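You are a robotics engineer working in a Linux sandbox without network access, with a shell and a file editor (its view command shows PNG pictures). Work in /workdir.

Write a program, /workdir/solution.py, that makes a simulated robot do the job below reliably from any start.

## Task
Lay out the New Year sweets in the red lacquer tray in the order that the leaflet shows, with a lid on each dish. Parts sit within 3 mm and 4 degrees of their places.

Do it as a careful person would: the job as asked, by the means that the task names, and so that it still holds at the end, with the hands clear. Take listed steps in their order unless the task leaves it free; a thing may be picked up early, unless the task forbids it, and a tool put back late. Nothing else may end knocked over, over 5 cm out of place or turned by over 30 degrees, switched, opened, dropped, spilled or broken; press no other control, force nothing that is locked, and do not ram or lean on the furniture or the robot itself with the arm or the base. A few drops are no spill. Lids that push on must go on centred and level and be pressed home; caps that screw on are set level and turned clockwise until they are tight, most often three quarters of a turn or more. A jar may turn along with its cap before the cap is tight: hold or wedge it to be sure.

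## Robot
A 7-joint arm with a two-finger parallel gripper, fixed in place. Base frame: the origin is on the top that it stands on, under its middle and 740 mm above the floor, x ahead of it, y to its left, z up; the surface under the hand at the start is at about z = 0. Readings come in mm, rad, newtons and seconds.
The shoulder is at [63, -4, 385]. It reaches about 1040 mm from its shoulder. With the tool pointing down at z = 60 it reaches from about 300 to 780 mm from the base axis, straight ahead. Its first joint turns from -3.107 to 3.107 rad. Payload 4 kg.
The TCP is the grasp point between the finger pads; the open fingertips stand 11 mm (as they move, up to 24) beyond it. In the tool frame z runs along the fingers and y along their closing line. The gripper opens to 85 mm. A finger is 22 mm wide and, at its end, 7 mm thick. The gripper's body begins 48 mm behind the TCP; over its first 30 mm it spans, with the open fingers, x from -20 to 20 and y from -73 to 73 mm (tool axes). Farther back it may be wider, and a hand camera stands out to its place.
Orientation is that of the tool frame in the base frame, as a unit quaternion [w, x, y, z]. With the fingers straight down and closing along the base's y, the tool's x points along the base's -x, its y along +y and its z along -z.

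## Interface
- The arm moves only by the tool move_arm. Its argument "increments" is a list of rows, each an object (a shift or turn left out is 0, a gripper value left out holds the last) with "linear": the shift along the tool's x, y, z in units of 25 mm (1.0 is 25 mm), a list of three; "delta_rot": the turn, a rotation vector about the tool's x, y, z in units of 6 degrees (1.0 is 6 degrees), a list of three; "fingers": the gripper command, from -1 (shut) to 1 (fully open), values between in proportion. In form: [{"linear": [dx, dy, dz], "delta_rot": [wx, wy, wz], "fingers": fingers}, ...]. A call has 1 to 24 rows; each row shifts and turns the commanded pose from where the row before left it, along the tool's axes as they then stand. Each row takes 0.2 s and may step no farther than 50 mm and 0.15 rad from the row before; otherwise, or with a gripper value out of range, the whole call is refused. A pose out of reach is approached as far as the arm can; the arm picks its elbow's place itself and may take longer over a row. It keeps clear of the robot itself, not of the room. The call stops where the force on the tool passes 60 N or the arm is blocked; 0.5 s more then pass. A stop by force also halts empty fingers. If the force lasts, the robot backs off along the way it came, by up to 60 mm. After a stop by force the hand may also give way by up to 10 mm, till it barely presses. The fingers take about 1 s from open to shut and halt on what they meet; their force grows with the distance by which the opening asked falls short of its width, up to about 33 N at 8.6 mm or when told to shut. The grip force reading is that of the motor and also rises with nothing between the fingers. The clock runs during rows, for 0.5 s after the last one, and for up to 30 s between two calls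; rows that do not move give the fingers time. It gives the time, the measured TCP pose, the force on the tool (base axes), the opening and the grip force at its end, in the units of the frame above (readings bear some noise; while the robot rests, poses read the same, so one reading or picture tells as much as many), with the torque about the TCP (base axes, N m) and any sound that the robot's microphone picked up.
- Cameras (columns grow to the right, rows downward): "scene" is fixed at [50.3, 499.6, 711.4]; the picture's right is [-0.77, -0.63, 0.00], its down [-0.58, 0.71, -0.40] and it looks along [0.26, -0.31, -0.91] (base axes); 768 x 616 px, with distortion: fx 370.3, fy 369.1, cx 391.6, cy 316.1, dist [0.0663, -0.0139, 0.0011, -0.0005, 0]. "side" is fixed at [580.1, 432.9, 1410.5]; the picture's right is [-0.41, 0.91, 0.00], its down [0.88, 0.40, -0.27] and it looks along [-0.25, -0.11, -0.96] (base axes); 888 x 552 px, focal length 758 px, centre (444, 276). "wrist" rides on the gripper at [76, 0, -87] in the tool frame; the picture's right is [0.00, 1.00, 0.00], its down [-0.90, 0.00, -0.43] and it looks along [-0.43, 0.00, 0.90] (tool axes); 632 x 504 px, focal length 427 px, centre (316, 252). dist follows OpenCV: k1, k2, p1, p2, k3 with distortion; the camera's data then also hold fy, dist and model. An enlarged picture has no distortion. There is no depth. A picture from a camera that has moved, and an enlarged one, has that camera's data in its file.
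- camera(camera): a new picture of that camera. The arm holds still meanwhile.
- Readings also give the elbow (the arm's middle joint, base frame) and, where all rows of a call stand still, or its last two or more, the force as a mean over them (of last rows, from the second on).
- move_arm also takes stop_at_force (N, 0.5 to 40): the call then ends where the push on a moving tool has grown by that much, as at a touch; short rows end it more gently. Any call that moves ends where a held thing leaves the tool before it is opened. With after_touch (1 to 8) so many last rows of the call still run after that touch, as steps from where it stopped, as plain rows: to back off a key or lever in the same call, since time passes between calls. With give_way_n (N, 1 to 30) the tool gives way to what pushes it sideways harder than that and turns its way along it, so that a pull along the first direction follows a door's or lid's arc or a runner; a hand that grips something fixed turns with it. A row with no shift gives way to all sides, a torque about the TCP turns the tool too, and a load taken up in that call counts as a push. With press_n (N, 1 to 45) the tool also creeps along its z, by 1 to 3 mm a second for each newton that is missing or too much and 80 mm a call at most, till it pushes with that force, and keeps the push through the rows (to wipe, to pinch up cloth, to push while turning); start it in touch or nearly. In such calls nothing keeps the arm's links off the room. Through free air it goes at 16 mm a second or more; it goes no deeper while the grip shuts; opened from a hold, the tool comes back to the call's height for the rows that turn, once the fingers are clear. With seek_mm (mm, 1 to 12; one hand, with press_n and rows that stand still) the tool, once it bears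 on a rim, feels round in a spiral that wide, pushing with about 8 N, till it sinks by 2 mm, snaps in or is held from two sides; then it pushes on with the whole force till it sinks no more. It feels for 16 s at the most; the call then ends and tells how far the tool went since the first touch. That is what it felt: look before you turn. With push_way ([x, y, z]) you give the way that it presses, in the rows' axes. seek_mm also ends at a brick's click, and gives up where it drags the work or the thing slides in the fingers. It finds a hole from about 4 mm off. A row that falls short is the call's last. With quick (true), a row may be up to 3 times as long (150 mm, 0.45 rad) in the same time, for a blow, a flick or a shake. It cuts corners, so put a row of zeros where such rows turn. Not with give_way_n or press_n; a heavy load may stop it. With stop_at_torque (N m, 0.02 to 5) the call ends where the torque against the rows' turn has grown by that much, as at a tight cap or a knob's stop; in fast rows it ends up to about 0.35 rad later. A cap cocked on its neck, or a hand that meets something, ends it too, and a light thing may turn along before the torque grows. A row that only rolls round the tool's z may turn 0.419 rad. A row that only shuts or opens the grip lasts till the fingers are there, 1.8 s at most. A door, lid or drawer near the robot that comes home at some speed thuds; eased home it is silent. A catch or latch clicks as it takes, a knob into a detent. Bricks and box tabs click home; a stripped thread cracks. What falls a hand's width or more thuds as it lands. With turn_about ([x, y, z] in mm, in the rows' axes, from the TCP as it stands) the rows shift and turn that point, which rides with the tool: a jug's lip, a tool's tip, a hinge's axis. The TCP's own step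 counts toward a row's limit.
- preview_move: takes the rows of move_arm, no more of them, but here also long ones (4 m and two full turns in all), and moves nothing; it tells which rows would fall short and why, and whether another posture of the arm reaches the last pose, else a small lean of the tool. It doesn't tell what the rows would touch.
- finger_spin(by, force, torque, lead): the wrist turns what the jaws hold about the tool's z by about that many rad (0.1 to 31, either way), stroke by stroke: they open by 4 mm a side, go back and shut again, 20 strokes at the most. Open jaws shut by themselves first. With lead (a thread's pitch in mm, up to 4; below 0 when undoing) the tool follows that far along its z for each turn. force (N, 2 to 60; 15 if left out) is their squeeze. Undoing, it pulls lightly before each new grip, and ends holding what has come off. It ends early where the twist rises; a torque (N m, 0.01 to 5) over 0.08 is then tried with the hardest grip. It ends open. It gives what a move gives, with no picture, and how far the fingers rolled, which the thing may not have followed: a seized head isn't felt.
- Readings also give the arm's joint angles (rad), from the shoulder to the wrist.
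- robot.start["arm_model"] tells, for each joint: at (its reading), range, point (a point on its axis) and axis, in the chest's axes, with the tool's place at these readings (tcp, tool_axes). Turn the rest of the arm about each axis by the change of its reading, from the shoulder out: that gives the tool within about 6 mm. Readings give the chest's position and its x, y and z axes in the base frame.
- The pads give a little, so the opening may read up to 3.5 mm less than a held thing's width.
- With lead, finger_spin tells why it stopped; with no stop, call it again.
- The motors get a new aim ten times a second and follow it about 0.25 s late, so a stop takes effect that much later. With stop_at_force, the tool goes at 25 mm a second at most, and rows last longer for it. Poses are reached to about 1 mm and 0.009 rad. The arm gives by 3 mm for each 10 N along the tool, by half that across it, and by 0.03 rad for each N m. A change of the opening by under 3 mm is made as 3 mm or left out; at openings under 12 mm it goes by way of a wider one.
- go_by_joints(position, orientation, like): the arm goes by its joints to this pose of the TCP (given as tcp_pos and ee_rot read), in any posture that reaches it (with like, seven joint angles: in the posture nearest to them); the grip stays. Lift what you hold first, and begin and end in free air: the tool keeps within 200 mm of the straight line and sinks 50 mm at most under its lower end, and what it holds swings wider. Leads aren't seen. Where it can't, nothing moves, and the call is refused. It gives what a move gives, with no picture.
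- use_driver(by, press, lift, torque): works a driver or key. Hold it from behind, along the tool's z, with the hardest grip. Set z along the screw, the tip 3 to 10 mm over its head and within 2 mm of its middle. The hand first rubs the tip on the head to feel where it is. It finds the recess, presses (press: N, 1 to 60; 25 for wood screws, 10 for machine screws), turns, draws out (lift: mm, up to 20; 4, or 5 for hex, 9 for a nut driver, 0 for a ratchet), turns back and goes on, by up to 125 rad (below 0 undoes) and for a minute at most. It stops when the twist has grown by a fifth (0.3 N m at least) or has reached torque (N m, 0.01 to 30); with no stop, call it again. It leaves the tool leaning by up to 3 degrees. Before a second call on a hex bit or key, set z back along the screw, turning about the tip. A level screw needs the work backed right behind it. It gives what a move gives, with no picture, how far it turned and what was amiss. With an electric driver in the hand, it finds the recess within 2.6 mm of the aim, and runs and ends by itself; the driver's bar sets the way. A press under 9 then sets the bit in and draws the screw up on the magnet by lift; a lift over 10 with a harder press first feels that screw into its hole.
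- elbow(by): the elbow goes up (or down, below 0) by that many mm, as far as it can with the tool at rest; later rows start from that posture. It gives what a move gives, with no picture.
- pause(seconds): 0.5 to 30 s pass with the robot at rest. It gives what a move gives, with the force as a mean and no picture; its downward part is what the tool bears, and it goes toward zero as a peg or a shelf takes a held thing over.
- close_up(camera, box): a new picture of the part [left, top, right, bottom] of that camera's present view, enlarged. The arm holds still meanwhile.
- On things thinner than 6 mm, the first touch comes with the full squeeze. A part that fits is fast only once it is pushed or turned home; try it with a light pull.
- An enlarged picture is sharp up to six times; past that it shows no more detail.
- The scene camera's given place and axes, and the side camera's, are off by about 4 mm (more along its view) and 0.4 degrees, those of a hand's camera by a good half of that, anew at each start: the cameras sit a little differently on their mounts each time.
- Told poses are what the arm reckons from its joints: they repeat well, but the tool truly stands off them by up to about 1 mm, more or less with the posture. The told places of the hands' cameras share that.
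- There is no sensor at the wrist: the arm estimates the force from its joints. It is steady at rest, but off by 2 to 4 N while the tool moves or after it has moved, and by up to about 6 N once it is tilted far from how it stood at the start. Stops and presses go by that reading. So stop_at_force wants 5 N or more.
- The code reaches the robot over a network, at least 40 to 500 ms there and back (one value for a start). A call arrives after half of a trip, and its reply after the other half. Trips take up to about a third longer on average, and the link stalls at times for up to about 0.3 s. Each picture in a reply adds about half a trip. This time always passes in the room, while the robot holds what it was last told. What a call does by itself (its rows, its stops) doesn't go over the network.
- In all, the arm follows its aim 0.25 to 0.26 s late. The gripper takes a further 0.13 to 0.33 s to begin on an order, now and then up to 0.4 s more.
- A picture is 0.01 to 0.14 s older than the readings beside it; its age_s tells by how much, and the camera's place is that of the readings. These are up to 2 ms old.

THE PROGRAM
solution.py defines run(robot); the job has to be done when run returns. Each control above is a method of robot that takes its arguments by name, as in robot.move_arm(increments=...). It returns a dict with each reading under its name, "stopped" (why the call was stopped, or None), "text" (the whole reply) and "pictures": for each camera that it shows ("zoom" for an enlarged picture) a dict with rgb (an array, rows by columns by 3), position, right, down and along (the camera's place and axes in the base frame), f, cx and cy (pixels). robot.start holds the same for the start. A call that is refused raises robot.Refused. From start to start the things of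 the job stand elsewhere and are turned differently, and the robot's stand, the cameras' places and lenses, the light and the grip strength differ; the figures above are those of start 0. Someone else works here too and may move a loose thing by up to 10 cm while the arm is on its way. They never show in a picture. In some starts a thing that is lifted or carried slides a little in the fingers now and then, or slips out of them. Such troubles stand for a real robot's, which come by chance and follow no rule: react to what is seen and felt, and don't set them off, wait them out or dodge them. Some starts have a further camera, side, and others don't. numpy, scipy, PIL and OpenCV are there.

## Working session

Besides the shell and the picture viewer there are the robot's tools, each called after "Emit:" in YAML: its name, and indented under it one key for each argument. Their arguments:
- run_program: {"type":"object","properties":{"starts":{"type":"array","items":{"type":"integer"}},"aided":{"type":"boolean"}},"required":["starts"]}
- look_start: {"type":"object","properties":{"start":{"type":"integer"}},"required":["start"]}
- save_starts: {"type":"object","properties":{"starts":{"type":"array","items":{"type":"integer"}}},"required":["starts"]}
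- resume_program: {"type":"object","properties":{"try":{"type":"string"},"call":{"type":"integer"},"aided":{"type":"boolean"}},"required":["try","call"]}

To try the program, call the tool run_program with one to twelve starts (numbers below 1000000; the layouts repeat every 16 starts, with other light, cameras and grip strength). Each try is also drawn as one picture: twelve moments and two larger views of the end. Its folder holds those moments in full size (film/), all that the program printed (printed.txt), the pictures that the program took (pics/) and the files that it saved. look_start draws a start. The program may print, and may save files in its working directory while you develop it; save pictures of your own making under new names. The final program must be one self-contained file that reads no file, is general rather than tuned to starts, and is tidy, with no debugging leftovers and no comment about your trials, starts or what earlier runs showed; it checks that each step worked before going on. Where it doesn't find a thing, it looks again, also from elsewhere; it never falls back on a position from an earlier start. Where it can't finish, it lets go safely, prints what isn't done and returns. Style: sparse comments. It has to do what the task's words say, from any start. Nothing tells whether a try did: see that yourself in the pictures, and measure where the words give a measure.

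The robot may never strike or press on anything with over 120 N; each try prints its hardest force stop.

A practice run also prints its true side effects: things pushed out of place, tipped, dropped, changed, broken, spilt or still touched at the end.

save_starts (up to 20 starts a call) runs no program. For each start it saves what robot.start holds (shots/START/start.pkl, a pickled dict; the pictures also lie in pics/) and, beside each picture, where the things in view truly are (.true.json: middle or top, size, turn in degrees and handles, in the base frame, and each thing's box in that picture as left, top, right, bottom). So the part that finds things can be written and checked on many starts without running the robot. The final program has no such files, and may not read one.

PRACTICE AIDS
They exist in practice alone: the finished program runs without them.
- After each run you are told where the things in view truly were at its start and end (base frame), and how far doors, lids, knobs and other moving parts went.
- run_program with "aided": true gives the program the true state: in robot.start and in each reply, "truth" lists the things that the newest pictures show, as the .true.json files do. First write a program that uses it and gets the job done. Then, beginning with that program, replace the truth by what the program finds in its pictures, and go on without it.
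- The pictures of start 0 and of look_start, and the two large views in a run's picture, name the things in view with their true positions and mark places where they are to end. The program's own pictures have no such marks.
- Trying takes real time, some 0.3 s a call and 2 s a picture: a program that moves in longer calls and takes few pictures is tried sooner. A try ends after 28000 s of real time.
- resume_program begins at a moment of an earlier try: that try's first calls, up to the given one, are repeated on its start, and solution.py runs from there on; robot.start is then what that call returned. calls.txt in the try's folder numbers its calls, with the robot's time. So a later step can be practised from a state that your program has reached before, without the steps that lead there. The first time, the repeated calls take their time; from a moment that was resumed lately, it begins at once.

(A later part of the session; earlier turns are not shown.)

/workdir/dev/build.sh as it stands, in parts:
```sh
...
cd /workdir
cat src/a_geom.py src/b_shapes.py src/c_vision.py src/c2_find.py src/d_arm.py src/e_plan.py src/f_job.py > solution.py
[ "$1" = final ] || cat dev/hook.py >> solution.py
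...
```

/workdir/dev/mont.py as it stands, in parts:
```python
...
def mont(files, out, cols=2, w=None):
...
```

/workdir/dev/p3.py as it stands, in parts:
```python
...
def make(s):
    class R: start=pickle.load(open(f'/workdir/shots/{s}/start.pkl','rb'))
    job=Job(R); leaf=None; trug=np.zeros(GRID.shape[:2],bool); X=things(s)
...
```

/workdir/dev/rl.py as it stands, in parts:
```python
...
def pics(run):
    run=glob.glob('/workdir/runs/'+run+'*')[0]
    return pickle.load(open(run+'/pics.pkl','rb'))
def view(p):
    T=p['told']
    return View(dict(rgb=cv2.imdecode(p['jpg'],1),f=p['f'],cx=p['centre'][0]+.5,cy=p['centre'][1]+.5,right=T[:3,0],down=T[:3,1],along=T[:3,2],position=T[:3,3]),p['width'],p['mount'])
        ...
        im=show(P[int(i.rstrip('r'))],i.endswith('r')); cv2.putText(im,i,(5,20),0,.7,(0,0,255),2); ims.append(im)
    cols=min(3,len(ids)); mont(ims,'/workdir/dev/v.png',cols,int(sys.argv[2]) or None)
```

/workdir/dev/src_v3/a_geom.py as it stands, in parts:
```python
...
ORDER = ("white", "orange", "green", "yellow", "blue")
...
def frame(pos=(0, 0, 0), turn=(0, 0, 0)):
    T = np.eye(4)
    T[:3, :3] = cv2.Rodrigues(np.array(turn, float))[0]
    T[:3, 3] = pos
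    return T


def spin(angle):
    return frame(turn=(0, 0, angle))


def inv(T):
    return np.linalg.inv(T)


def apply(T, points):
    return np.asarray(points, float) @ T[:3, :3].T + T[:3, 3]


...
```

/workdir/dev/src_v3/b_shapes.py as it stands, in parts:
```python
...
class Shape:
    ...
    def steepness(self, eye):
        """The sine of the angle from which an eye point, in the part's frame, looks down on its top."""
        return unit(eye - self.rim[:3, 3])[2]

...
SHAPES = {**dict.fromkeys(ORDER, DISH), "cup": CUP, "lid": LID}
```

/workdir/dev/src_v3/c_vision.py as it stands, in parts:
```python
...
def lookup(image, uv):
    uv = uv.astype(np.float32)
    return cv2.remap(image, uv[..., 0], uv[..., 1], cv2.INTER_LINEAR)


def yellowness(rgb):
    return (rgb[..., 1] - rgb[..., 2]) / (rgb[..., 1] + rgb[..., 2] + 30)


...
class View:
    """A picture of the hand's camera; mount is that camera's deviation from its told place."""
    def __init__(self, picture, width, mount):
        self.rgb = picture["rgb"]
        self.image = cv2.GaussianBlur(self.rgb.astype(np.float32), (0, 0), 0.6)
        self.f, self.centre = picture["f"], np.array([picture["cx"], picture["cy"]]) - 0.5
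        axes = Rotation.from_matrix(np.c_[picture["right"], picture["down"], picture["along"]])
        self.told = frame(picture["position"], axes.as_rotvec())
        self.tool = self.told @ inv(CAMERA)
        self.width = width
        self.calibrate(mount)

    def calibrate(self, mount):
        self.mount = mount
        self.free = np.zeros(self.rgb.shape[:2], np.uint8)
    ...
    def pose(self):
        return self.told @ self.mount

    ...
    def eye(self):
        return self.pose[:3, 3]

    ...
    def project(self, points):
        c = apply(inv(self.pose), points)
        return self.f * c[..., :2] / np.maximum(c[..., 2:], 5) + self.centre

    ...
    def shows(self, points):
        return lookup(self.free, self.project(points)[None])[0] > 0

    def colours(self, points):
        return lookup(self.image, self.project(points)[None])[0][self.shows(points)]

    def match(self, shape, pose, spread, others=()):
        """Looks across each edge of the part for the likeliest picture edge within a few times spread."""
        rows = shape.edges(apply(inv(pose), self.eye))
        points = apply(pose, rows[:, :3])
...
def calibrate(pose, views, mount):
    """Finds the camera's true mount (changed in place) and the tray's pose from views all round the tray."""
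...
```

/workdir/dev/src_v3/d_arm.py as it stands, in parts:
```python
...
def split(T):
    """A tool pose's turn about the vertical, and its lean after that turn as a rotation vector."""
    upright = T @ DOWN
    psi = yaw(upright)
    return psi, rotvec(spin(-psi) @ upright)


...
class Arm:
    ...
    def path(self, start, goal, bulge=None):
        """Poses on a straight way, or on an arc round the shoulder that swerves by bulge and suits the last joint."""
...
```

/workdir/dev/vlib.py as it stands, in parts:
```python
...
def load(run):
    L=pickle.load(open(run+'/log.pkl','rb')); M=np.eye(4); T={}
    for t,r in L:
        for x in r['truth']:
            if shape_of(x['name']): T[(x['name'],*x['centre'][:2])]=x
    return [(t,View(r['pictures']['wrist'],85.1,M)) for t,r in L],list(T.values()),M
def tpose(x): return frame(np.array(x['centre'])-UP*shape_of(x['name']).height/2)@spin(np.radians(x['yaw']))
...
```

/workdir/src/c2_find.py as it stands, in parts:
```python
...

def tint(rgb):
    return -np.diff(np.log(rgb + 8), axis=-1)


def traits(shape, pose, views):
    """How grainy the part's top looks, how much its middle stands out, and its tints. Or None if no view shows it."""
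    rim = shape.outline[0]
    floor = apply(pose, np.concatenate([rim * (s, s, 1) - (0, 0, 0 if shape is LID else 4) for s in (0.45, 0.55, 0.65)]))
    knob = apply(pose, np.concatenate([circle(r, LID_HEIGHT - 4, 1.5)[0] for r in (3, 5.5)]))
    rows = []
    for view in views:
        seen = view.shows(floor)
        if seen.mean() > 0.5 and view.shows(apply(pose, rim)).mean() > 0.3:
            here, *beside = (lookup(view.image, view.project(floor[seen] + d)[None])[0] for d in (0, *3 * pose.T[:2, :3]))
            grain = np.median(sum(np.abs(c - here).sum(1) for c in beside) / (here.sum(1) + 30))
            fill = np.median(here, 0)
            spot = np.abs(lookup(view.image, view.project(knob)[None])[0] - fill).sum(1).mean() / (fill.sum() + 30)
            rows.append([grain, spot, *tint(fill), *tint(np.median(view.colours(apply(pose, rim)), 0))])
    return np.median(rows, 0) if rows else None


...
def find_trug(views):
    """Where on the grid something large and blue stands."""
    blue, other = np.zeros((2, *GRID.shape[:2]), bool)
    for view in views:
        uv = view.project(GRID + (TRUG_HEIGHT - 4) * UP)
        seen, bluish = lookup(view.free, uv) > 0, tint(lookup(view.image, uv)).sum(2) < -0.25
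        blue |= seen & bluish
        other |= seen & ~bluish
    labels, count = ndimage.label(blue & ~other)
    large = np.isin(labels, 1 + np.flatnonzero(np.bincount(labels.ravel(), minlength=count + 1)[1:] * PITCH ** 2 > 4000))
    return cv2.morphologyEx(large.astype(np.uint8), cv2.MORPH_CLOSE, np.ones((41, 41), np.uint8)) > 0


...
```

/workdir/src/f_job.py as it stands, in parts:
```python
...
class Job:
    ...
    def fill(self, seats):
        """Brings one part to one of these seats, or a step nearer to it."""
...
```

Emit:
save_starts:
  starts: [220,221,222,223,224,225,226,227,228,229,230,231,232,233,234,235,236,237,238,239]

```text
shots/220: start.pkl, pics/000_scene.true.json, pics/000_wrist.true.json, pics/000_side.true.json
shots/221: start.pkl, pics/000_scene.true.json, pics/000_wrist.true.json, pics/000_side.true.json
shots/222: start.pkl, pics/000_scene.true.json, pics/000_wrist.true.json, pics/000_side.true.json
shots/223: start.pkl, pics/000_scene.true.json, pics/000_wrist.true.json, pics/000_side.true.json
shots/224: start.pkl, pics/000_scene.true.json, pics/000_wrist.true.json, pics/000_side.true.json
shots/225: start.pkl, pics/000_scene.true.json, pics/000_wrist.true.json, pics/000_side.true.json
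shots/226: start.pkl, pics/000_scene.true.json, pics/000_wrist.true.json, pics/000_side.true.json
shots/227: start.pkl, pics/000_scene.true.json, pics/000_wrist.true.json, pics/000_side.true.json
shots/228: start.pkl, pics/000_scene.true.json, pics/000_wrist.true.json, pics/000_side.true.json
shots/229: start.pkl, pics/000_scene.true.json, pics/000_wrist.true.json, pics/000_side.true.json
shots/230: start.pkl, pics/000_scene.true.json, pics/000_wrist.true.json, pics/000_side.true.json
shots/231: start.pkl, pics/000_scene.true.json, pics/000_wrist.true.json, pics/000_side.true.json
shots/232: start.pkl, pics/000_scene.true.json, pics/000_wrist.true.json, pics/000_side.true.json
shots/233: start.pkl, pics/000_scene.true.json, pics/000_wrist.true.json, pics/000_side.true.json
shots/234: start.pkl, pics/000_scene.true.json, pics/000_wrist.true.json, pics/000_side.true.json
shots/235: start.pkl, pics/000_scene.true.json, pics/000_wrist.true.json, pics/000_side.true.json
shots/236: start.pkl, pics/000_scene.true.json, pics/000_wrist.true.json, pics/000_side.true.json
shots/237: start.pkl, pics/000_scene.true.json, pics/000_wrist.true.json, pics/000_side.true.json
shots/238: start.pkl, pics/000_scene.true.json, pics/000_wrist.true.json, pics/000_side.true.json
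shots/239: start.pkl, pics/000_scene.true.json, pics/000_wrist.true.json, pics/000_side.true.json
```

```bash
cd /workdir/dev; cat > w2.py <<'E'
from vlib import *
ims=[]
for s in list(range(16))+list(range(200,240)):
    st=pickle.load(open(f'/workdir/shots/{s}/start.pkl','rb')); v=View(st['pictures']['wrist'],85.1,np.eye(4))
    hand=cv2.erode(1-v.free,np.ones((41,41),np.uint8),borderValue=1)>0
    f=v.image[hand]; px=v.image[v.free>0][::20]; br=px[px.sum(1)>np.percentile(px.sum(1),50)]
    m=np.median(f,0)
    g=cv2.cvtColor(v.rgb,cv2.COLOR_RGB2GRAY).astype(np.float32); noise=np.median(np.abs(g-cv2.GaussianBlur(g,(0,0),1.5))[v.free>0])
    print(s,'fing',m.round(),'tint',np.median(-np.diff(np.log(f+1)),0),'table',np.median(br,0).round(),np.median(-np.diff(np.log(br+1)),0),'noise %.1f'%noise,'f %.0f'%v.f, 'sat %.2f'%(v.rgb.max(2)>=253).mean())
    if s>=200: im=v.rgb[:,:,::-1].copy(); cv2.putText(im,str(s),(5,50),0,1.8,(0,0,255),4); ims.append(im)
mont(ims,'/workdir/dev/v.png',8,200)
E
python w2.py
```

```text
0 fing [38. 34. 29.] tint [0.1  0.14] table [229. 209. 188.] [0.07 0.1 ] noise 1.0 f 427 sat 0.01
1 fing [38. 33. 29.] tint [0.12 0.13] table [213. 193. 177.] [0.09 0.08] noise 2.6 f 427 sat 0.00
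2 fing [37. 36. 33.] tint [0.04 0.07] table [222. 215. 207.] [0.02 0.03] noise 1.7 f 427 sat 0.00
3 fing [37. 35. 31.] tint [0.07 0.12] table [199. 189. 172.] [0.05 0.09] noise 0.6 f 427 sat 0.00
4 fing [45. 40. 35.] tint [0.12 0.1 ] table [254. 240. 228.] [0.05 0.04] noise 1.1 f 427 sat 0.30
5 fing [47. 43. 37.] tint [0.09 0.17] table [249. 239. 219.] [0.04 0.09] noise 0.8 f 427 sat 0.18
6 fing [41. 40. 37.] tint [0.05 0.08] table [216. 206. 195.] [0.04 0.05] noise 0.7 f 427 sat 0.00
7 fing [48. 43. 38.] tint [0.1  0.14] table [253. 241. 219.] [0.04 0.09] noise 1.1 f 427 sat 0.25
8 fing [36. 31. 26.] tint [0.14 0.16] table [208. 190. 172.] [0.09 0.1 ] noise 1.2 f 427 sat 0.00
9 fing [31. 26. 22.] tint [0.15 0.18] table [226. 203. 182.] [0.11 0.11] noise 0.7 f 427 sat 0.00
10 fing [34. 32. 30.] tint [0.05 0.09] table [202. 192. 178.] [0.03 0.06] noise 1.3 f 427 sat 0.00
11 fing [24. 22. 19.] tint [0.08 0.14] table [209. 194. 181.] [0.06 0.08] noise 0.7 f 427 sat 0.00
12 fing [32. 29. 25.] tint [0.09 0.12] table [184. 174. 162.] [0.05 0.06] noise 1.1 f 427 sat 0.00
13 fing [43. 40. 37.] tint [0.05 0.08] table [211. 202. 192.] [0.03 0.05] noise 0.8 f 427 sat 0.00
14 fing [49. 47. 45.] tint [0.02 0.02] table [236. 230. 228.] [0.02 0.01] noise 0.9 f 427 sat 0.01
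15 fing [38. 36. 30.] tint [0.07 0.15] table [242. 225. 201.] [0.05 0.09] noise 1.3 f 427 sat 0.06
200 fing [28. 25. 24.] tint [0.08 0.07] table [192. 179. 168.] [0.05 0.05] noise 0.9 f 427 sat 0.00
201 fing [26. 25. 20.] tint [0.04 0.19] table [185. 177. 154.] [0.02 0.13] noise 1.0 f 427 sat 0.00
202 fing [47. 43. 40.] tint [0.07 0.06] table [213. 203. 196.] [0.05 0.03] noise 0.9 f 427 sat 0.01
203 fing [31. 26. 21.] tint [0.15 0.18] table [206. 186. 166.] [0.1  0.12] noise 1.6 f 427 sat 0.01
204 fing [41. 39. 32.] tint [0.04 0.17] table [229. 229. 209.] [-0.    0.09] noise 1.6 f 427 sat 0.02
205 fing [30. 29. 26.] tint [0.02 0.09] table [183. 183. 174.] [-0.    0.05] noise 0.7 f 427 sat 0.00
206 fing [43. 40. 36.] tint [0.09 0.1 ] table [227. 210. 191.] [0.07 0.09] noise 1.1 f 427 sat 0.01
207 fing [27. 25. 21.] tint [0.07 0.15] table [212. 197. 177.] [0.06 0.1 ] noise 1.7 f 427 sat 0.00
208 fing [41. 35. 27.] tint [0.15 0.25] table [246. 217. 178.] [0.1  0.19] noise 1.1 f 427 sat 0.16
209 fing [39. 35. 30.] tint [0.1  0.17] table [213. 196. 175.] [0.08 0.11] noise 1.8 f 427 sat 0.00
210 fing [34. 32. 27.] tint [0.06 0.15] table [193. 183. 160.] [0.04 0.13] noise 1.2 f 427 sat 0.00
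211 fing [37. 34. 28.] tint [0.08 0.21] table [218. 206. 178.] [0.05 0.14] noise 0.9 f 427 sat 0.00
212 fing [36. 33. 28.] tint [0.09 0.13] table [219. 200. 182.] [0.06 0.07] noise 0.8 f 427 sat 0.00
213 fing [29. 28. 26.] tint [0.02 0.1 ] table [183. 176. 157.] [0.03 0.11] noise 0.7 f 427 sat 0.00
214 fing [42. 36. 30.] tint [0.16 0.2 ] table [244. 219. 191.] [0.1  0.14] noise 1.3 f 427 sat 0.04
215 fing [35. 31. 27.] tint [0.11 0.14] table [214. 200. 185.] [0.06 0.09] noise 2.0 f 427 sat 0.01
216 fing [32. 30. 27.] tint [0.06 0.09] table [208. 193. 177.] [0.05 0.06] noise 1.4 f 427 sat 0.00
217 fing [21. 19. 17.] tint [0.09 0.12] table [156. 144. 132.] [0.06 0.08] noise 1.9 f 427 sat 0.00
218 fing [30. 26. 22.] tint [0.1  0.19] table [197. 181. 157.] [0.07 0.13] noise 0.8 f 427 sat 0.00
219 fing [36. 30. 25.] tint [0.17 0.17] table [202. 174. 149.] [0.12 0.14] noise 1.0 f 427 sat 0.00
220 fing [23. 23. 21.] tint [-0.    0.09] table [191. 189. 177.] [0.01 0.06] noise 0.9 f 427 sat 0.00
221 fing [35. 30. 24.] tint [0.15 0.23] table [213. 190. 157.] [0.11 0.18] noise 1.1 f 427 sat 0.00
222 fing [30. 26. 22.] tint [0.13 0.15] table [197. 177. 158.] [0.08 0.1 ] noise 1.0 f 427 sat 0.00
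223 fing [32. 31. 29.] tint [0.03 0.08] table [234. 227. 221.] [0.02 0.03] noise 1.0 f 427 sat 0.00
224 fing [25. 24. 21.] tint [0.02 0.15] table [210. 203. 186.] [0.03 0.09] noise 1.0 f 427 sat 0.00
225 fing [43. 41. 39.] tint [0.03 0.05] table [216. 209. 201.] [0.03 0.03] noise 1.9 f 427 sat 0.01
226 fing [40. 39. 37.] tint [0.03 0.06] table [249. 239. 231.] [0.03 0.03] noise 0.8 f 427 sat 0.17
227 fing [46. 43. 36.] tint [0.09 0.18] table [246. 230. 202.] [0.06 0.13] noise 1.3 f 427 sat 0.12
228 fing [37. 35. 31.] tint [0.05 0.14] table [208. 202. 189.] [0.03 0.08] noise 0.7 f 427 sat 0.00
229 fing [24. 22. 19.] tint [0.07 0.17] table [197. 187. 168.] [0.05 0.11] noise 0.7 f 427 sat 0.00
230 fing [56. 51. 42.] tint [0.09 0.17] table [254. 237. 207.] [0.07 0.13] noise 0.6 f 427 sat 0.29
231 fing [25. 24. 21.] tint [0.03 0.12] table [205. 196. 181.] [0.04 0.08] noise 0.8 f 427 sat 0.00
232 fing [34. 36. 33.] tint [-0.04  0.07] table [236. 237. 232.] [-0.    0.02] noise 0.7 f 427 sat 0.05
233 fing [45. 40. 32.] tint [0.11 0.19] table [251. 237. 212.] [0.05 0.11] noise 1.3 f 427 sat 0.24
234 fing [31. 28. 24.] tint [0.11 0.13] table [200. 179. 159.] [0.08 0.1 ] noise 1.3 f 427 sat 0.00
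235 fing [23. 21. 18.] tint [0.08 0.18] table [202. 189. 168.] [0.06 0.12] noise 1.0 f 427 sat 0.00
236 fing [30. 27. 23.] tint [0.09 0.18] table [212. 199. 179.] [0.06 0.11] noise 1.4 f 427 sat 0.00
237 fing [33. 30. 27.] tint [0.07 0.1 ] table [202. 194. 184.] [0.04 0.05] noise 0.9 f 427 sat 0.00
238 fing [48. 42. 38.] tint [0.13 0.12] table [254. 238. 221.] [0.06 0.07] noise 1.3 f 427 sat 0.31
239 fing [36. 31. 26.] tint [0.15 0.18] table [241. 217. 190.] [0.1  0.12] noise 1.2 f 427 sat 0.03
```

View /workdir/dev/v.png

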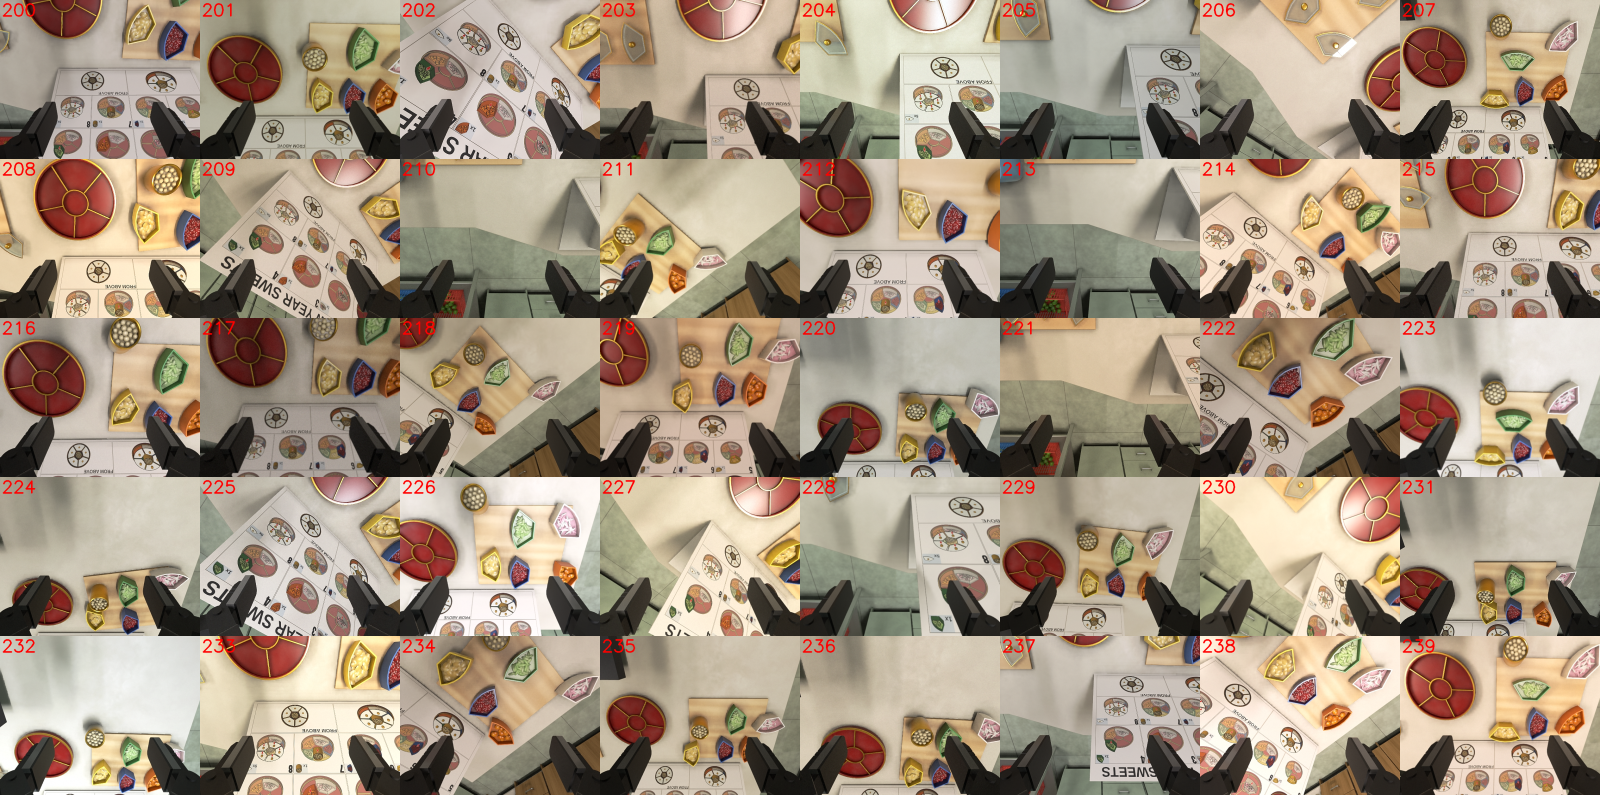

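```bash
cd /workdir && python - <<'E'
p='src/c_vision.py'; s=open(p).read()
s=s.replace('''def yellowness(rgb):''','''def tint(rgb):
    return -np.diff(np.log(rgb + 8), axis=-1)


def yellowness(rgb):''')
s=s.replace('''        self.width = width
        self.calibrate(mount)
''','''        self.width = width
        self.calibrate(mount)
        # The grey fingers show the colour cast of the light and the camera.
        self.cast = np.median(tint(self.image[cv2.erode(1 - self.free, np.ones((41, 41), np.uint8)) > 0]), 0)
''')
s=s.replace('''    def colours(self, points):
        return lookup(self.image, self.project(points)[None])[0][self.shows(points)]
''','''    def colours(self, points):
        return lookup(self.image, self.project(points)[None])[0]

    def tint_at(self, points):
        return tint(np.median(self.colours(points[self.shows(points)]), 0)) - self.cast
''')
open(p,'w').write(s)
p='src/c2_find.py'; s=open(p).read()
s=s.replace('''def tint(rgb):
    return -np.diff(np.log(rgb + 8), axis=-1)


''','')
s=s.replace('''            here, *beside = (lookup(view.image, view.project(floor[seen] + d)[None])[0] for d in (0, *3 * pose.T[:2, :3]))
''','''            here, *beside = (view.colours(floor[seen] + d) for d in (0, *3 * pose.T[:2, :3]))
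''')
s=s.replace('''            spot = np.abs(lookup(view.image, view.project(knob)[None])[0] - fill).sum(1).mean() / (fill.sum() + 30)
            rows.append([grain, spot, *tint(fill), *tint(np.median(view.colours(apply(pose, rim)), 0))])
''','''            spot = np.abs(view.colours(knob) - fill).sum(1).mean() / (fill.sum() + 30)
            rows.append([grain, spot, *view.tint_at(floor), *view.tint_at(apply(pose, rim))])
''')
s=s.replace("tint(lookup(view.image, uv)).sum(2) < -0.25","(tint(lookup(view.image, uv)) - view.cast).sum(2) < -0.4")
open(p,'w').write(s)
E
cd dev; cat > w3.py <<'E'
from rl import *
import re,os
rows=[]
for run in sorted(glob.glob('/workdir/runs/0*')):
    if not os.path.exists(run+'/pics.pkl') or not os.path.exists(run+'/log.txt'): continue
    txt=open(run+'/log.txt').read()
    if 'SURVEY' not in txt or '016_' in run or '011_' in run or '017_' in run: continue
    P=pickle.load(open(run+'/pics.pkl','rb'))
    lines=txt.split('\n'); i=[k for k,l in enumerate(lines) if l.startswith('SURVEY')][0]
    parts=[]
    for l in lines[i+1:i+12]:
        m=re.match(r'    (\w+) \[(.*?)\]',l)
        if m and m.group(1) in ORDER+('cup','lid'):
            x=np.array(m.group(2).split(),float)
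            if x[4]<3: parts.append((m.group(1),frame(x[:3])@spin(np.radians(x[3]))))
    if '103' in run: parts.append(('green',frame((255,500,8))@spin(-np.pi/2)))
    V=[view(p) for p in P[:13]]
    casts=[v.cast for v in V]
    for n,T in parts:
        tr=traits(SHAPES[n],T,[v for v in V if n=='lid' or SHAPES[n].steepness(apply(inv(T),v.eye))>0.4])
        if tr is not None: rows.append((run[-12:],'survey',n,tr))
    name=None
    for l in lines:
        if l.startswith('PLAN'): name=l.split()[1]; k=0
        m=re.match(r'  fit pic(\d+) (\w+) .*score (\S+)',l)
        if m and name and k==0:
            k=1; p=P[int(m.group(1))]
            if '103' in run and int(m.group(1))>80: continue
            if float(m.group(3))>0.7 and p['fits']:
                v=view(p); casts.append(v.cast); tr=traits(SHAPES[name],p['fits'][0][1],[v])
                if tr is not None: rows.append((run[-12:],'sight',name,tr))
    print(run[-12:],np.mean(casts,0),np.std(casts,0))
pickle.dump(rows,open('wb.pkl','wb'))
for n in ORDER+('cup','lid'):
    for k in ('survey','sight'):
        X=np.array([r[3] for r in rows if r[2]==n and r[1]==k])
        print(n,k,len(X),'med',np.median(X,0),'min',X.min(0),'max',X.max(0))
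E
python w3.py
```

```text
/008_start16 [0.13 0.15] [0.03 0.04]
/009_start31 [0.05 0.1 ] [0.02 0.04]
/009_start33 [0.09 0.06] [0.02 0.03]
/009_start34 [0.08 0.12] [0.03 0.04]
/009_start35 [0.08 0.11] [0.02 0.03]
/015_start49 [0.06 0.11] [0.02 0.03]
/015_start50 [0.05 0.05] [0.02 0.04]
/015_start52 [0.05 0.09] [0.03 0.04]
/015_start53 [0.04 0.08] [0.03 0.04]
018_start102 [0.08 0.14] [0.02 0.03]
018_start103 [0.16 0.16] [0.02 0.03]
018_start104 [0.08 0.1 ] [0.03 0.04]
018_start105 [0.03 0.03] [0.02 0.04]
/018_start96 [0.09 0.16] [0.03 0.04]
/018_start97 [0.07 0.13] [0.02 0.04]
/018_start98 [0.07 0.1 ] [0.02 0.04]
/018_start99 [0.02 0.07] [0.02 0.03]
white survey 12 med [ 0.15  0.13  0.14 -0.06  0.01 -0.  ] min [ 0.11  0.1   0.1  -0.08 -0.06 -0.05] max [ 0.2   0.2   0.19 -0.04  0.07  0.07]
white sight 25 med [ 0.24  0.18  0.14 -0.12 -0.03 -0.07] min [ 0.13  0.1   0.07 -0.17 -0.08 -0.1 ] max [ 0.32  0.28  0.18 -0.08 -0.01 -0.05]
orange survey 13 med [0.27 0.18 0.5  0.81 0.37 0.43] min [0.21 0.14 0.42 0.64 0.18 0.27] max [0.31 0.19 0.52 0.92 0.57 0.68]
orange sight 31 med [0.38 0.21 0.48 0.86 0.46 0.37] min [0.3  0.12 0.4  0.7  0.08 0.15] max [0.48 0.29 0.54 1.01 0.54 0.65]
green survey 16 med [ 0.2   0.1  -0.14  0.29 -0.14  0.19] min [ 0.16  0.07 -0.15  0.26 -0.25  0.15] max [ 0.25  0.13 -0.12  0.32 -0.01  0.38]
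green sight 19 med [ 0.37  0.2  -0.2   0.22 -0.46  0.26] min [ 0.28  0.13 -0.23  0.2  -0.51  0.17] max [ 0.43  0.24 -0.16  0.28 -0.33  0.35]
yellow survey 17 med [0.15 0.08 0.1  0.38 0.08 0.46] min [ 0.13  0.07  0.06  0.34 -0.01  0.26] max [0.18 0.09 0.12 0.41 0.13 0.57]
yellow sight 19 med [0.23 0.13 0.07 0.32 0.02 0.7 ] min [ 0.15  0.1  -0.01  0.12 -0.05  0.31] max [0.26 0.28 0.1  0.36 0.15 0.89]
blue survey 17 med [ 0.39  0.15  0.62 -0.04 -0.08 -0.23] min [ 0.32  0.12  0.54 -0.05 -0.19 -0.38] max [ 0.45  0.18  0.67 -0.02  0.06  0.11]
blue sight 25 med [ 0.53  0.27  0.74 -0.1  -0.3  -0.48] min [ 0.49  0.17  0.64 -0.15 -0.41 -0.57] max [ 0.61  0.3   0.84 -0.06 -0.24 -0.41]
cup survey 10 med [0.36 0.19 0.07 0.19 0.2  0.55] min [0.27 0.13 0.05 0.18 0.1  0.22] max [0.49 0.22 0.08 0.22 0.24 0.77]
cup sight 18 med [0.63 0.29 0.04 0.12 0.18 0.94] min [0.41 0.21 0.01 0.07 0.17 0.89] max [0.75 0.33 0.07 0.15 0.21 0.98]
lid survey 75 med [0.04 0.27 0.05 0.12 0.09 0.23] min [ 0.03  0.19 -0.01  0.07  0.01  0.08] max [0.06 0.35 0.07 0.14 0.17 0.38]
lid sight 102 med [0.04 0.34 0.01 0.06 0.16 0.51] min [ 0.03  0.23 -0.07 -0.03 -0.08  0.1 ] max [0.14 0.45 0.14 0.15 0.23 0.65]
```

```bash
cd /workdir && grep -n -B4 "TROUBLE the arm fell" runs/018_start103/log.txt | cut -c1-200 | head -50; grep -c "fell short" runs/018_*/log.txt; grep "fell short" runs/018_start103/log.txt | cut -c1-180 | head -20
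```

```text
156-FALLEN green [597. -57.   0.] None pics 159
157-    mv n32 t1953 [-266.4  104.7  282.5] miss [ 4.7 51.9  1.2] [ 0.3  0.1 -9.6] F [ 0.  0. -2.] w 85.3 q [-1.6  0.9 -2.6] the arm fell short
158-    mv n3 t1956 [-267.7  103.8  282.5] miss [ 4.3 50.9  0. ] [ 0.   0.2 -9.7] F [-0.  0. -3.] w 85.3 q [-1.6  0.9 -2.6] the arm fell short
159-    mv n3 t1958 [-267.3  101.2  282.5] miss [ 4.7 48.3  0. ] [ 0.2  0.1 -9.2] F [ 1.  1. -4.] w 85.3 q [-1.6  0.9 -2.6] the arm fell short
160:TROUBLE the arm fell short
--
206-FALLEN green [597. -57.   0.] None pics 222
207-    mv n32 t2888 [-267.1  105.2  281.2] miss [ 3.9 52.5 -0. ] [-0.1  0.2 -9.8] F [ 1. -1. -0.] w 85.3 q [-1.6  0.9 -2.6] the arm fell short
208-    mv n3 t2890 [-267.2  105.7  281.2] miss [ 3.8 53.   0. ] [-0.1  0.2 -9.9] F [ 2. -1. -0.] w 85.3 q [-1.6  0.9 -2.6] the arm fell short
209-    mv n3 t2893 [-267.2  105.7  281.2] miss [ 3.8 53.   0. ] [-0.1  0.2 -9.9] F [ 1. -1. -0.] w 85.3 q [-1.6  0.9 -2.6] the arm fell short
210:TROUBLE the arm fell short
--
247-FALLEN green [657.  93.   0.] None pics 280
248-    mv n16 t3750 [-233.4   95.8  252.9] miss [-5.  37.1 12. ] [ -0.1   0.1 -34.3] F [ 1. -1. -2.] w 85.3 q [-1.8  1.  -1.7] the arm fell short
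249-    mv n6 t3753 [-232.9   86.9  249.6] miss [-4.5 28.2  8.7] [ -0.2   0.1 -25.7] F [ 3. -1.  0.] w 85.3 q [-1.7  1.  -1.5] the arm fell short
250-    mv n5 t3756 [-232.4   84.9  249.7] miss [-4.  26.2  8.8] [ -0.2   0.  -24.7] F [ 2. -1. -2.] w 85.3 q [-1.7  1.  -1.5] the arm fell short
251:TROUBLE the arm fell short
--
274-FALLEN green [657.  93.   0.] None pics 335
275-    mv n16 t4568 [-234.1   94.4  253.5] miss [-5.7 35.7 12.6] [  0.    0.  -33.8] F [ 3. -1. -3.] w 85.3 q [-1.8  1.  -1.7] the arm fell short
276-    mv n6 t4570 [-233.3   87.3  250.5] miss [-4.9 28.6  9.6] [ -0.   -0.1 -26.6] F [ 2. -0. -1.] w 85.3 q [-1.7  1.  -1.5] the arm fell short
277-    mv n5 t4573 [-232.8   85.4  250.6] miss [-4.4 26.7  9.7] [ -0.   -0.1 -25.5] F [ 2. -1. -2.] w 85.3 q [-1.7  1.  -1.5] the arm fell short
278:TROUBLE the arm fell short
--
301-FALLEN green [657.  93.   0.] None pics 390
302-    mv n46 t5383 [-264.6  108.9  281. ] miss [ 3.9 42.1 -0.2] [ 0.1 -0.  -5.5] F [ 4. -2. -2.] w 85.3 q [-1.6  0.9 -0.9] the arm fell short
303-    mv n2 t5385 [-264.5  109.4  281. ] miss [ 3.8 42.6  0. ] [-0.  -0.  -5.6] F [ 4. -2. -2.] w 85.3 q [-1.6  0.9 -0.9] the arm fell short
304-    mv n2 t5387 [-264.5  109.4  281. ] miss [ 3.8 42.6  0. ] [-0.  -0.  -5.6] F [ 4. -2. -2.] w 85.3 q [-1.6  0.9 -0.9] the arm fell short
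305:TROUBLE the arm fell short
--
328-FALLEN green [657.  93.   0.] None pics 445
329-    mv n46 t6195 [-263.9  112.6  280.4] miss [ 4.5 45.8 -0.8] [ 0.2 -0.1 -5.9] F [ 4.  0. -1.] w 85.3 q [-1.6  0.9 -0.9] the arm fell short
330-    mv n3 t6197 [-263.9  111.   280.3] miss [ 3.9 44.3 -0.1] [ 0.2 -0.1 -5.9] F [ 4. -0. -1.] w 85.3 q [-1.6  0.9 -0.9] the arm fell short
331-    mv n2 t6199 [-264.1  110.1  280.3] miss [ 3.6 43.5  0. ] [ 0.2 -0.1 -5.4] F [ 4.  0. -1.] w 85.3 q [-1.6  0.9 -0.9] the arm fell short
332:TROUBLE the arm fell short
runs/018_start102/log.txt:0
runs/018_start103/log.txt:38
runs/018_start104/log.txt:0
runs/018_start105/log.txt:0
runs/018_start96/log.txt:0
runs/018_start97/log.txt:0
runs/018_start98/log.txt:0
runs/018_start99/log.txt:0
    mv n32 t1953 [-266.4  104.7  282.5] miss [ 4.7 51.9  1.2] [ 0.3  0.1 -9.6] F [ 0.  0. -2.] w 85.3 q [-1.6  0.9 -2.6] the arm fell short
    mv n3 t1956 [-267.7  103.8  282.5] miss [ 4.3 50.9  0. ] [ 0.   0.2 -9.7] F [-0.  0. -3.] w 85.3 q [-1.6  0.9 -2.6] the arm fell short
    mv n3 t1958 [-267.3  101.2  282.5] miss [ 4.7 48.3  0. ] [ 0.2  0.1 -9.2] F [ 1.  1. -4.] w 85.3 q [-1.6  0.9 -2.6] the arm fell short
TROUBLE the arm fell short
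    mv n4 t1963 [-270.8  102.4  290.8] miss [  5.9  -1.8 -11.7] [-0.1  0.   0. ] F [ 2.  1. -3.] w 85.3 q [-1.6  0.9 -2.6] the arm fell short
    mv n6 t1964 [-277.4  104.3  301.5] miss [ 16.3  -5.2 -29.3] [-0.  0. -0.] F [ 1. -2. -1.] w 85.3 q [-1.6  0.9 -2.6] the arm fell short
    mv n4 t1966 [-283.1  106.5  311.4] miss [ 31.7  -9.4 -68.6] [-0.1  0.1  0. ] F [ 1. -2. -3.] w 85.3 q [-1.6  0.9 -2.6] the arm fell short
    mv n6 t2782 [-289.6  122.6  332.9] miss [ 20.1  -7.  -47.1] [-0.  -0.1  0.1] F [ 3.  0. -2.] w 85.3 q [-1.7  0.9  0.8] the arm fell short
    mv n32 t2888 [-267.1  105.2  281.2] miss [ 3.9 52.5 -0. ] [-0.1  0.2 -9.8] F [ 1. -1. -0.] w 85.3 q [-1.6  0.9 -2.6] the arm fell short
    mv n3 t2890 [-267.2  105.7  281.2] miss [ 3.8 53.   0. ] [-0.1  0.2 -9.9] F [ 2. -1. -0.] w 85.3 q [-1.6  0.9 -2.6] the arm fell short
    mv n3 t2893 [-267.2  105.7  281.2] miss [ 3.8 53.   0. ] [-0.1  0.2 -9.9] F [ 1. -1. -0.] w 85.3 q [-1.6  0.9 -2.6] the arm fell short
TROUBLE the arm fell short
    mv n6 t2899 [-279.6  109.2  307.9] miss [ 18.   -6.4 -33.6] [-0.1  0.1  0. ] F [ 2. -1. -3.] w 85.3 q [-1.6  0.9 -2.6] the arm fell short
    mv n4 t2901 [-283.7  110.5  315.7] miss [ 30.   -9.8 -64.3] [0.  0.  0.1] F [ 2. -1. -3.] w 85.3 q [-1.6  0.9 -2.6] the arm fell short
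    mv n16 t3750 [-233.4   95.8  252.9] miss [-5.  37.1 12. ] [ -0.1   0.1 -34.3] F [ 1. -1. -2.] w 85.3 q [-1.8  1.  -1.7] the arm fell short
    mv n6 t3753 [-232.9   86.9  249.6] miss [-4.5 28.2  8.7] [ -0.2   0.1 -25.7] F [ 3. -1.  0.] w 85.3 q [-1.7  1.  -1.5] the arm fell short
    mv n5 t3756 [-232.4   84.9  249.7] miss [-4.  26.2  8.8] [ -0.2   0.  -24.7] F [ 2. -1. -2.] w 85.3 q [-1.7  1.  -1.5] the arm fell short
TROUBLE the arm fell short
    mv n7 t3763 [-263.8   94.5  283.6] miss [ 18.5  -5.6 -26.2] [ 0.1  0.1 -0. ] F [ 2. -1. -2.] w 85.3 q [-1.6  0.9 -1.4] the arm fell short
    mv n4 t3765 [-267.8   95.7  288.6] miss [ 48.6 -14.2 -91.4] [-0.1 -0.1  0. ] F [ 2. -1. -1.] w 85.3 q [-1.6  0.9 -1.3] the arm fell short
```

```bash
cd /workdir/dev && cat > w4.py <<'E'
from vlib import *
rows=pickle.load(open('wb.pkl','rb'))
T={}
for n in ORDER+('cup',):
    T[n]=np.mean([np.median([r[3][2:] for r in rows if r[2]==n and r[1]==k],0) for k in ('survey','sight')],0).round(2); print(n,T[n])
for w in (0.4,0.25):
  worst=[]
  for run,k,n,tr in rows:
    if n=='lid': continue
    d={m:np.linalg.norm((tr[2:]-T[m])*(1,1,w,w)) for m in (ORDER if n!='cup' else ['cup'])}
    own=d.pop(n); worst.append((min(d.values(),default=1)-own,own,run,k,n))
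  print(w); [print(' %.2f own %.2f'%x[:2],*x[2:]) for x in sorted(worst)[:6]]; print([ (round(x[1],2),x[4]) for x in sorted(worst,key=lambda x:-x[1])[:6]], max(x[1] for x in worst if x[4]=='cup'))
print(sorted([(round(r[3][0],2),r[0],r[1]) for r in rows if r[2]=='lid'])[-8:])
E
python w4.py
```

```text
white [ 0.14 -0.09 -0.01 -0.04]
orange [0.49 0.84 0.42 0.4 ]
green [-0.17  0.25 -0.3   0.23]
yellow [0.08 0.35 0.05 0.58]
blue [ 0.68 -0.07 -0.19 -0.35]
cup [0.05 0.15 0.19 0.75]
0.4
 0.06 own 0.25 /015_start52 sight yellow
 0.09 own 0.14 018_start104 sight yellow
 0.14 own 0.13 /009_start35 survey green
 0.15 own 0.13 018_start104 survey green
 0.15 own 0.13 /015_start53 survey green
 0.15 own 0.12 /018_start99 survey green
[(np.float64(0.25), 'yellow'), (np.float64(0.23), 'orange'), (np.float64(0.22), 'cup'), (np.float64(0.21), 'blue'), (np.float64(0.19), 'cup'), (np.float64(0.18), 'orange')] 0.21847285180663475
0.25
 0.01 own 0.25 /015_start52 sight yellow
 0.11 own 0.10 018_start104 sight yellow
 0.15 own 0.10 /015_start53 survey green
 0.15 own 0.09 /009_start35 survey green
 0.15 own 0.09 /018_start99 survey green
 0.15 own 0.10 018_start104 survey green
[(np.float64(0.25), 'yellow'), (np.float64(0.22), 'orange'), (np.float64(0.18), 'orange'), (np.float64(0.17), 'blue'), (np.float64(0.16), 'orange'), (np.float64(0.15), 'blue')] 0.140066851127086
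[(np.float32(0.06), '018_start103', 'survey'), (np.float32(0.07), '/009_start31', 'sight'), (np.float32(0.07), '/015_start50', 'sight'), (np.float32(0.07), '/015_start50', 'sight'), (np.float32(0.07), '/015_start52', 'sight'), (np.float32(0.07), '/018_start97', 'sight'), (np.float32(0.07), '/018_start98', 'sight'), (np.float32(0.14), '/018_start96', 'sight')]
```

```bash
cd /workdir && python - <<'E'
p='src/c_vision.py'; s=open(p).read()
s=s.replace('''        return tint(np.median(self.colours(points[self.shows(points)]), 0)) - self.cast
''','''        """The tint at these points, leaving out glare."""
        colours = self.colours(points[self.shows(points)])
        bright = colours.max(1)
        return tint(np.median(colours[bright <= max(230, np.percentile(bright, 20))], 0)) - self.cast
''')
open(p,'w').write(s)
E
cd dev; python w3.py | tail -14; python w4.py | head -15
```

```text
white survey 12 med [ 0.15  0.13  0.14 -0.06  0.04  0.02] min [ 0.11  0.1   0.11 -0.08 -0.05 -0.06] max [ 0.2   0.2   0.23 -0.04  0.08  0.08]
white sight 25 med [ 0.24  0.18  0.14 -0.12 -0.03 -0.06] min [ 0.13  0.1   0.08 -0.17 -0.08 -0.09] max [ 0.32  0.28  0.18 -0.09 -0.01 -0.03]
orange survey 13 med [0.27 0.18 0.51 0.82 0.4  0.44] min [0.21 0.14 0.45 0.72 0.17 0.29] max [0.31 0.19 0.52 0.92 0.57 0.69]
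orange sight 31 med [0.38 0.21 0.48 0.87 0.49 0.43] min [0.3  0.12 0.4  0.7  0.36 0.19] max [0.48 0.29 0.54 1.18 0.54 0.65]
green survey 16 med [ 0.2   0.1  -0.14  0.29 -0.14  0.19] min [ 0.16  0.07 -0.15  0.26 -0.25  0.15] max [ 0.25  0.13 -0.12  0.32 -0.01  0.38]
green sight 19 med [ 0.37  0.2  -0.2   0.22 -0.45  0.26] min [ 0.28  0.13 -0.23  0.2  -0.51  0.17] max [ 0.43  0.24 -0.16  0.28 -0.33  0.35]
yellow survey 17 med [0.15 0.08 0.11 0.4  0.08 0.46] min [0.13 0.07 0.07 0.35 0.02 0.26] max [0.18 0.09 0.13 0.42 0.13 0.62]
yellow sight 19 med [0.23 0.13 0.07 0.33 0.07 0.84] min [ 0.15  0.1  -0.01  0.12 -0.02  0.55] max [0.26 0.28 0.1  0.36 0.15 0.92]
blue survey 17 med [ 0.39  0.15  0.62 -0.04 -0.08 -0.23] min [ 0.32  0.12  0.54 -0.05 -0.19 -0.38] max [ 0.45  0.18  0.67 -0.02  0.06  0.11]
blue sight 25 med [ 0.53  0.27  0.74 -0.1  -0.32 -0.49] min [ 0.49  0.17  0.64 -0.15 -0.41 -0.57] max [ 0.61  0.3   0.84 -0.06 -0.25 -0.44]
cup survey 10 med [0.36 0.19 0.07 0.2  0.2  0.55] min [0.27 0.13 0.05 0.18 0.11 0.27] max [0.49 0.22 0.08 0.22 0.23 0.77]
cup sight 18 med [0.63 0.29 0.04 0.11 0.18 0.95] min [0.41 0.21 0.01 0.07 0.17 0.91] max [0.75 0.33 0.07 0.15 0.22 0.99]
lid survey 75 med [0.04 0.27 0.05 0.12 0.09 0.23] min [ 0.03  0.19 -0.01  0.07  0.01  0.08] max [0.06 0.35 0.07 0.14 0.17 0.38]
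lid sight 102 med [0.04 0.34 0.01 0.06 0.17 0.55] min [ 0.03  0.23 -0.07 -0.03 -0.05  0.06] max [0.14 0.45 0.14 0.15 0.23 0.75]
white [ 0.14 -0.09  0.   -0.02]
orange [0.49 0.85 0.45 0.44]
green [-0.17  0.26 -0.3   0.23]
yellow [0.09 0.36 0.07 0.65]
blue [ 0.68 -0.07 -0.2  -0.36]
cup [0.05 0.16 0.19 0.75]
0.4
 0.05 own 0.26 /015_start52 sight yellow
 0.18 own 0.12 /009_start35 survey green
 0.18 own 0.13 018_start104 survey green
 0.18 own 0.12 /015_start53 survey green
 0.18 own 0.11 /018_start99 survey green
 0.19 own 0.09 018_start104 sight yellow
[(np.float64(0.34), 'orange'), (np.float64(0.26), 'yellow'), (np.float64(0.22), 'blue'), (np.float64(0.2), 'cup'), (np.float64(0.19), 'cup'), (np.float64(0.18), 'orange')] 0.20062640142164195
0.25
```

```bash
cd /workdir/dev && grep -A1 "PLAN yellow" ../runs/015_start52/log.txt ../runs/018_start104/log.txt | cut -c1-150; grep -A8 "PLAN yellow" ../runs/015_start52/log.txt | grep fit | head -3 | cut -c1-150
```

```text
../runs/015_start52/log.txt:PLAN yellow [300.12 392.4    8.59 -67.48   1.48] -> yellow (0, 0, 21) lean 0.0 margins 206 102 roll -0.6 1.8 crowd [0.] [1
../runs/015_start52/log.txt-    mv n8 t431 [272.9 378.2 143.6] miss [-1.3  0.3 -0.9] [-0.4  0.1  0.3] F [-0. -0.  2.] w 67.3 q [-0.1  0.  -0.7] 
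--
../runs/015_start52/log.txt:PLAN yellow [315.71 247.09  15.36  56.5    4.18] -> yellow (26.8, 0, 26.5) lean 0.05 margins 109 132 roll 1.8 1.8 crowd [1
../runs/015_start52/log.txt-    mv n29 t2541 [353.9 241.3 161.2] miss [-0.   0.  -0.1] [-0.  -0.1 -0.1] F [-1. -1. -0.] w 15.9 q [-0.5  0.5  1.4] 
--
../runs/018_start104/log.txt:PLAN yellow [ 354.48  461.15    7.5  -113.6     0.66] -> yellow grasp 0  lean -0.05 tilt 0.04 margins 179 162 roll -1.4 1
../runs/018_start104/log.txt-    mv n10 t216 [330.8 472.4 143.3] miss [-0.1  0.8 -1.3] [-0.3 -0.1 -0. ] F [ 0. -1.  0.] w 67.2 q [ 0.1 -0.2 -1.3] 
--
../runs/018_start104/log.txt:PLAN yellow [ 354.16  461.21    7.62 -113.38    0.  ] -> yellow grasp 0  lean 0.0 tilt 0.0 margins 181 157 roll 1.7 -1.9 
../runs/018_start104/log.txt-    mv n24 t230 [381.9 448.8 142.9] miss [ 0.2 -0.5 -0.5] [-0.2 -0.2  0.2] F [2. 1. 0.] w 67.2 q [-0.7  0.7  1.3] 
--
../runs/018_start104/log.txt:PLAN yellow [ 323.63  507.42    8.28 -114.13    0.  ] -> yellow grasp 2  lean 0.0 tilt 0.0 margins 184 181 roll -1.5 1.3 
../runs/018_start104/log.txt-    mv n24 t238 [285.4 495.2 154.4] miss [ 0.1 -0.   0.5] [0.2 0.2 0.1] F [ 1. -0.  0.] w 16.0 q [ 0.8 -0.7 -1. ] 
  fit pic68 dish [299.67 390.72   7.9  -67.15   0.  ] score 1.00 share 1.00 d [-0.5 -1.7 -0.7] [-1.3 -0.8  0.3] err [-0.33  0.72 -0.1  -0.15  0.  ]
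  fit pic69 dish [299.86 390.45   8.49 -67.05   0.  ] score 0.99 share 1.00 d [ 0.2 -0.3  0.6] [ 0.  -0.   0.1] err [-0.14  0.45  0.49 -0.05  0.  ]
  fit pic352 dish [314.18 246.58  18.04  55.8    0.  ] score 0.92 share 1.00 d [-1.5 -0.5  2.7] [-3.3  2.6 -0.7] err [-0.82  2.58  8.04  0.8   0.  ]
```

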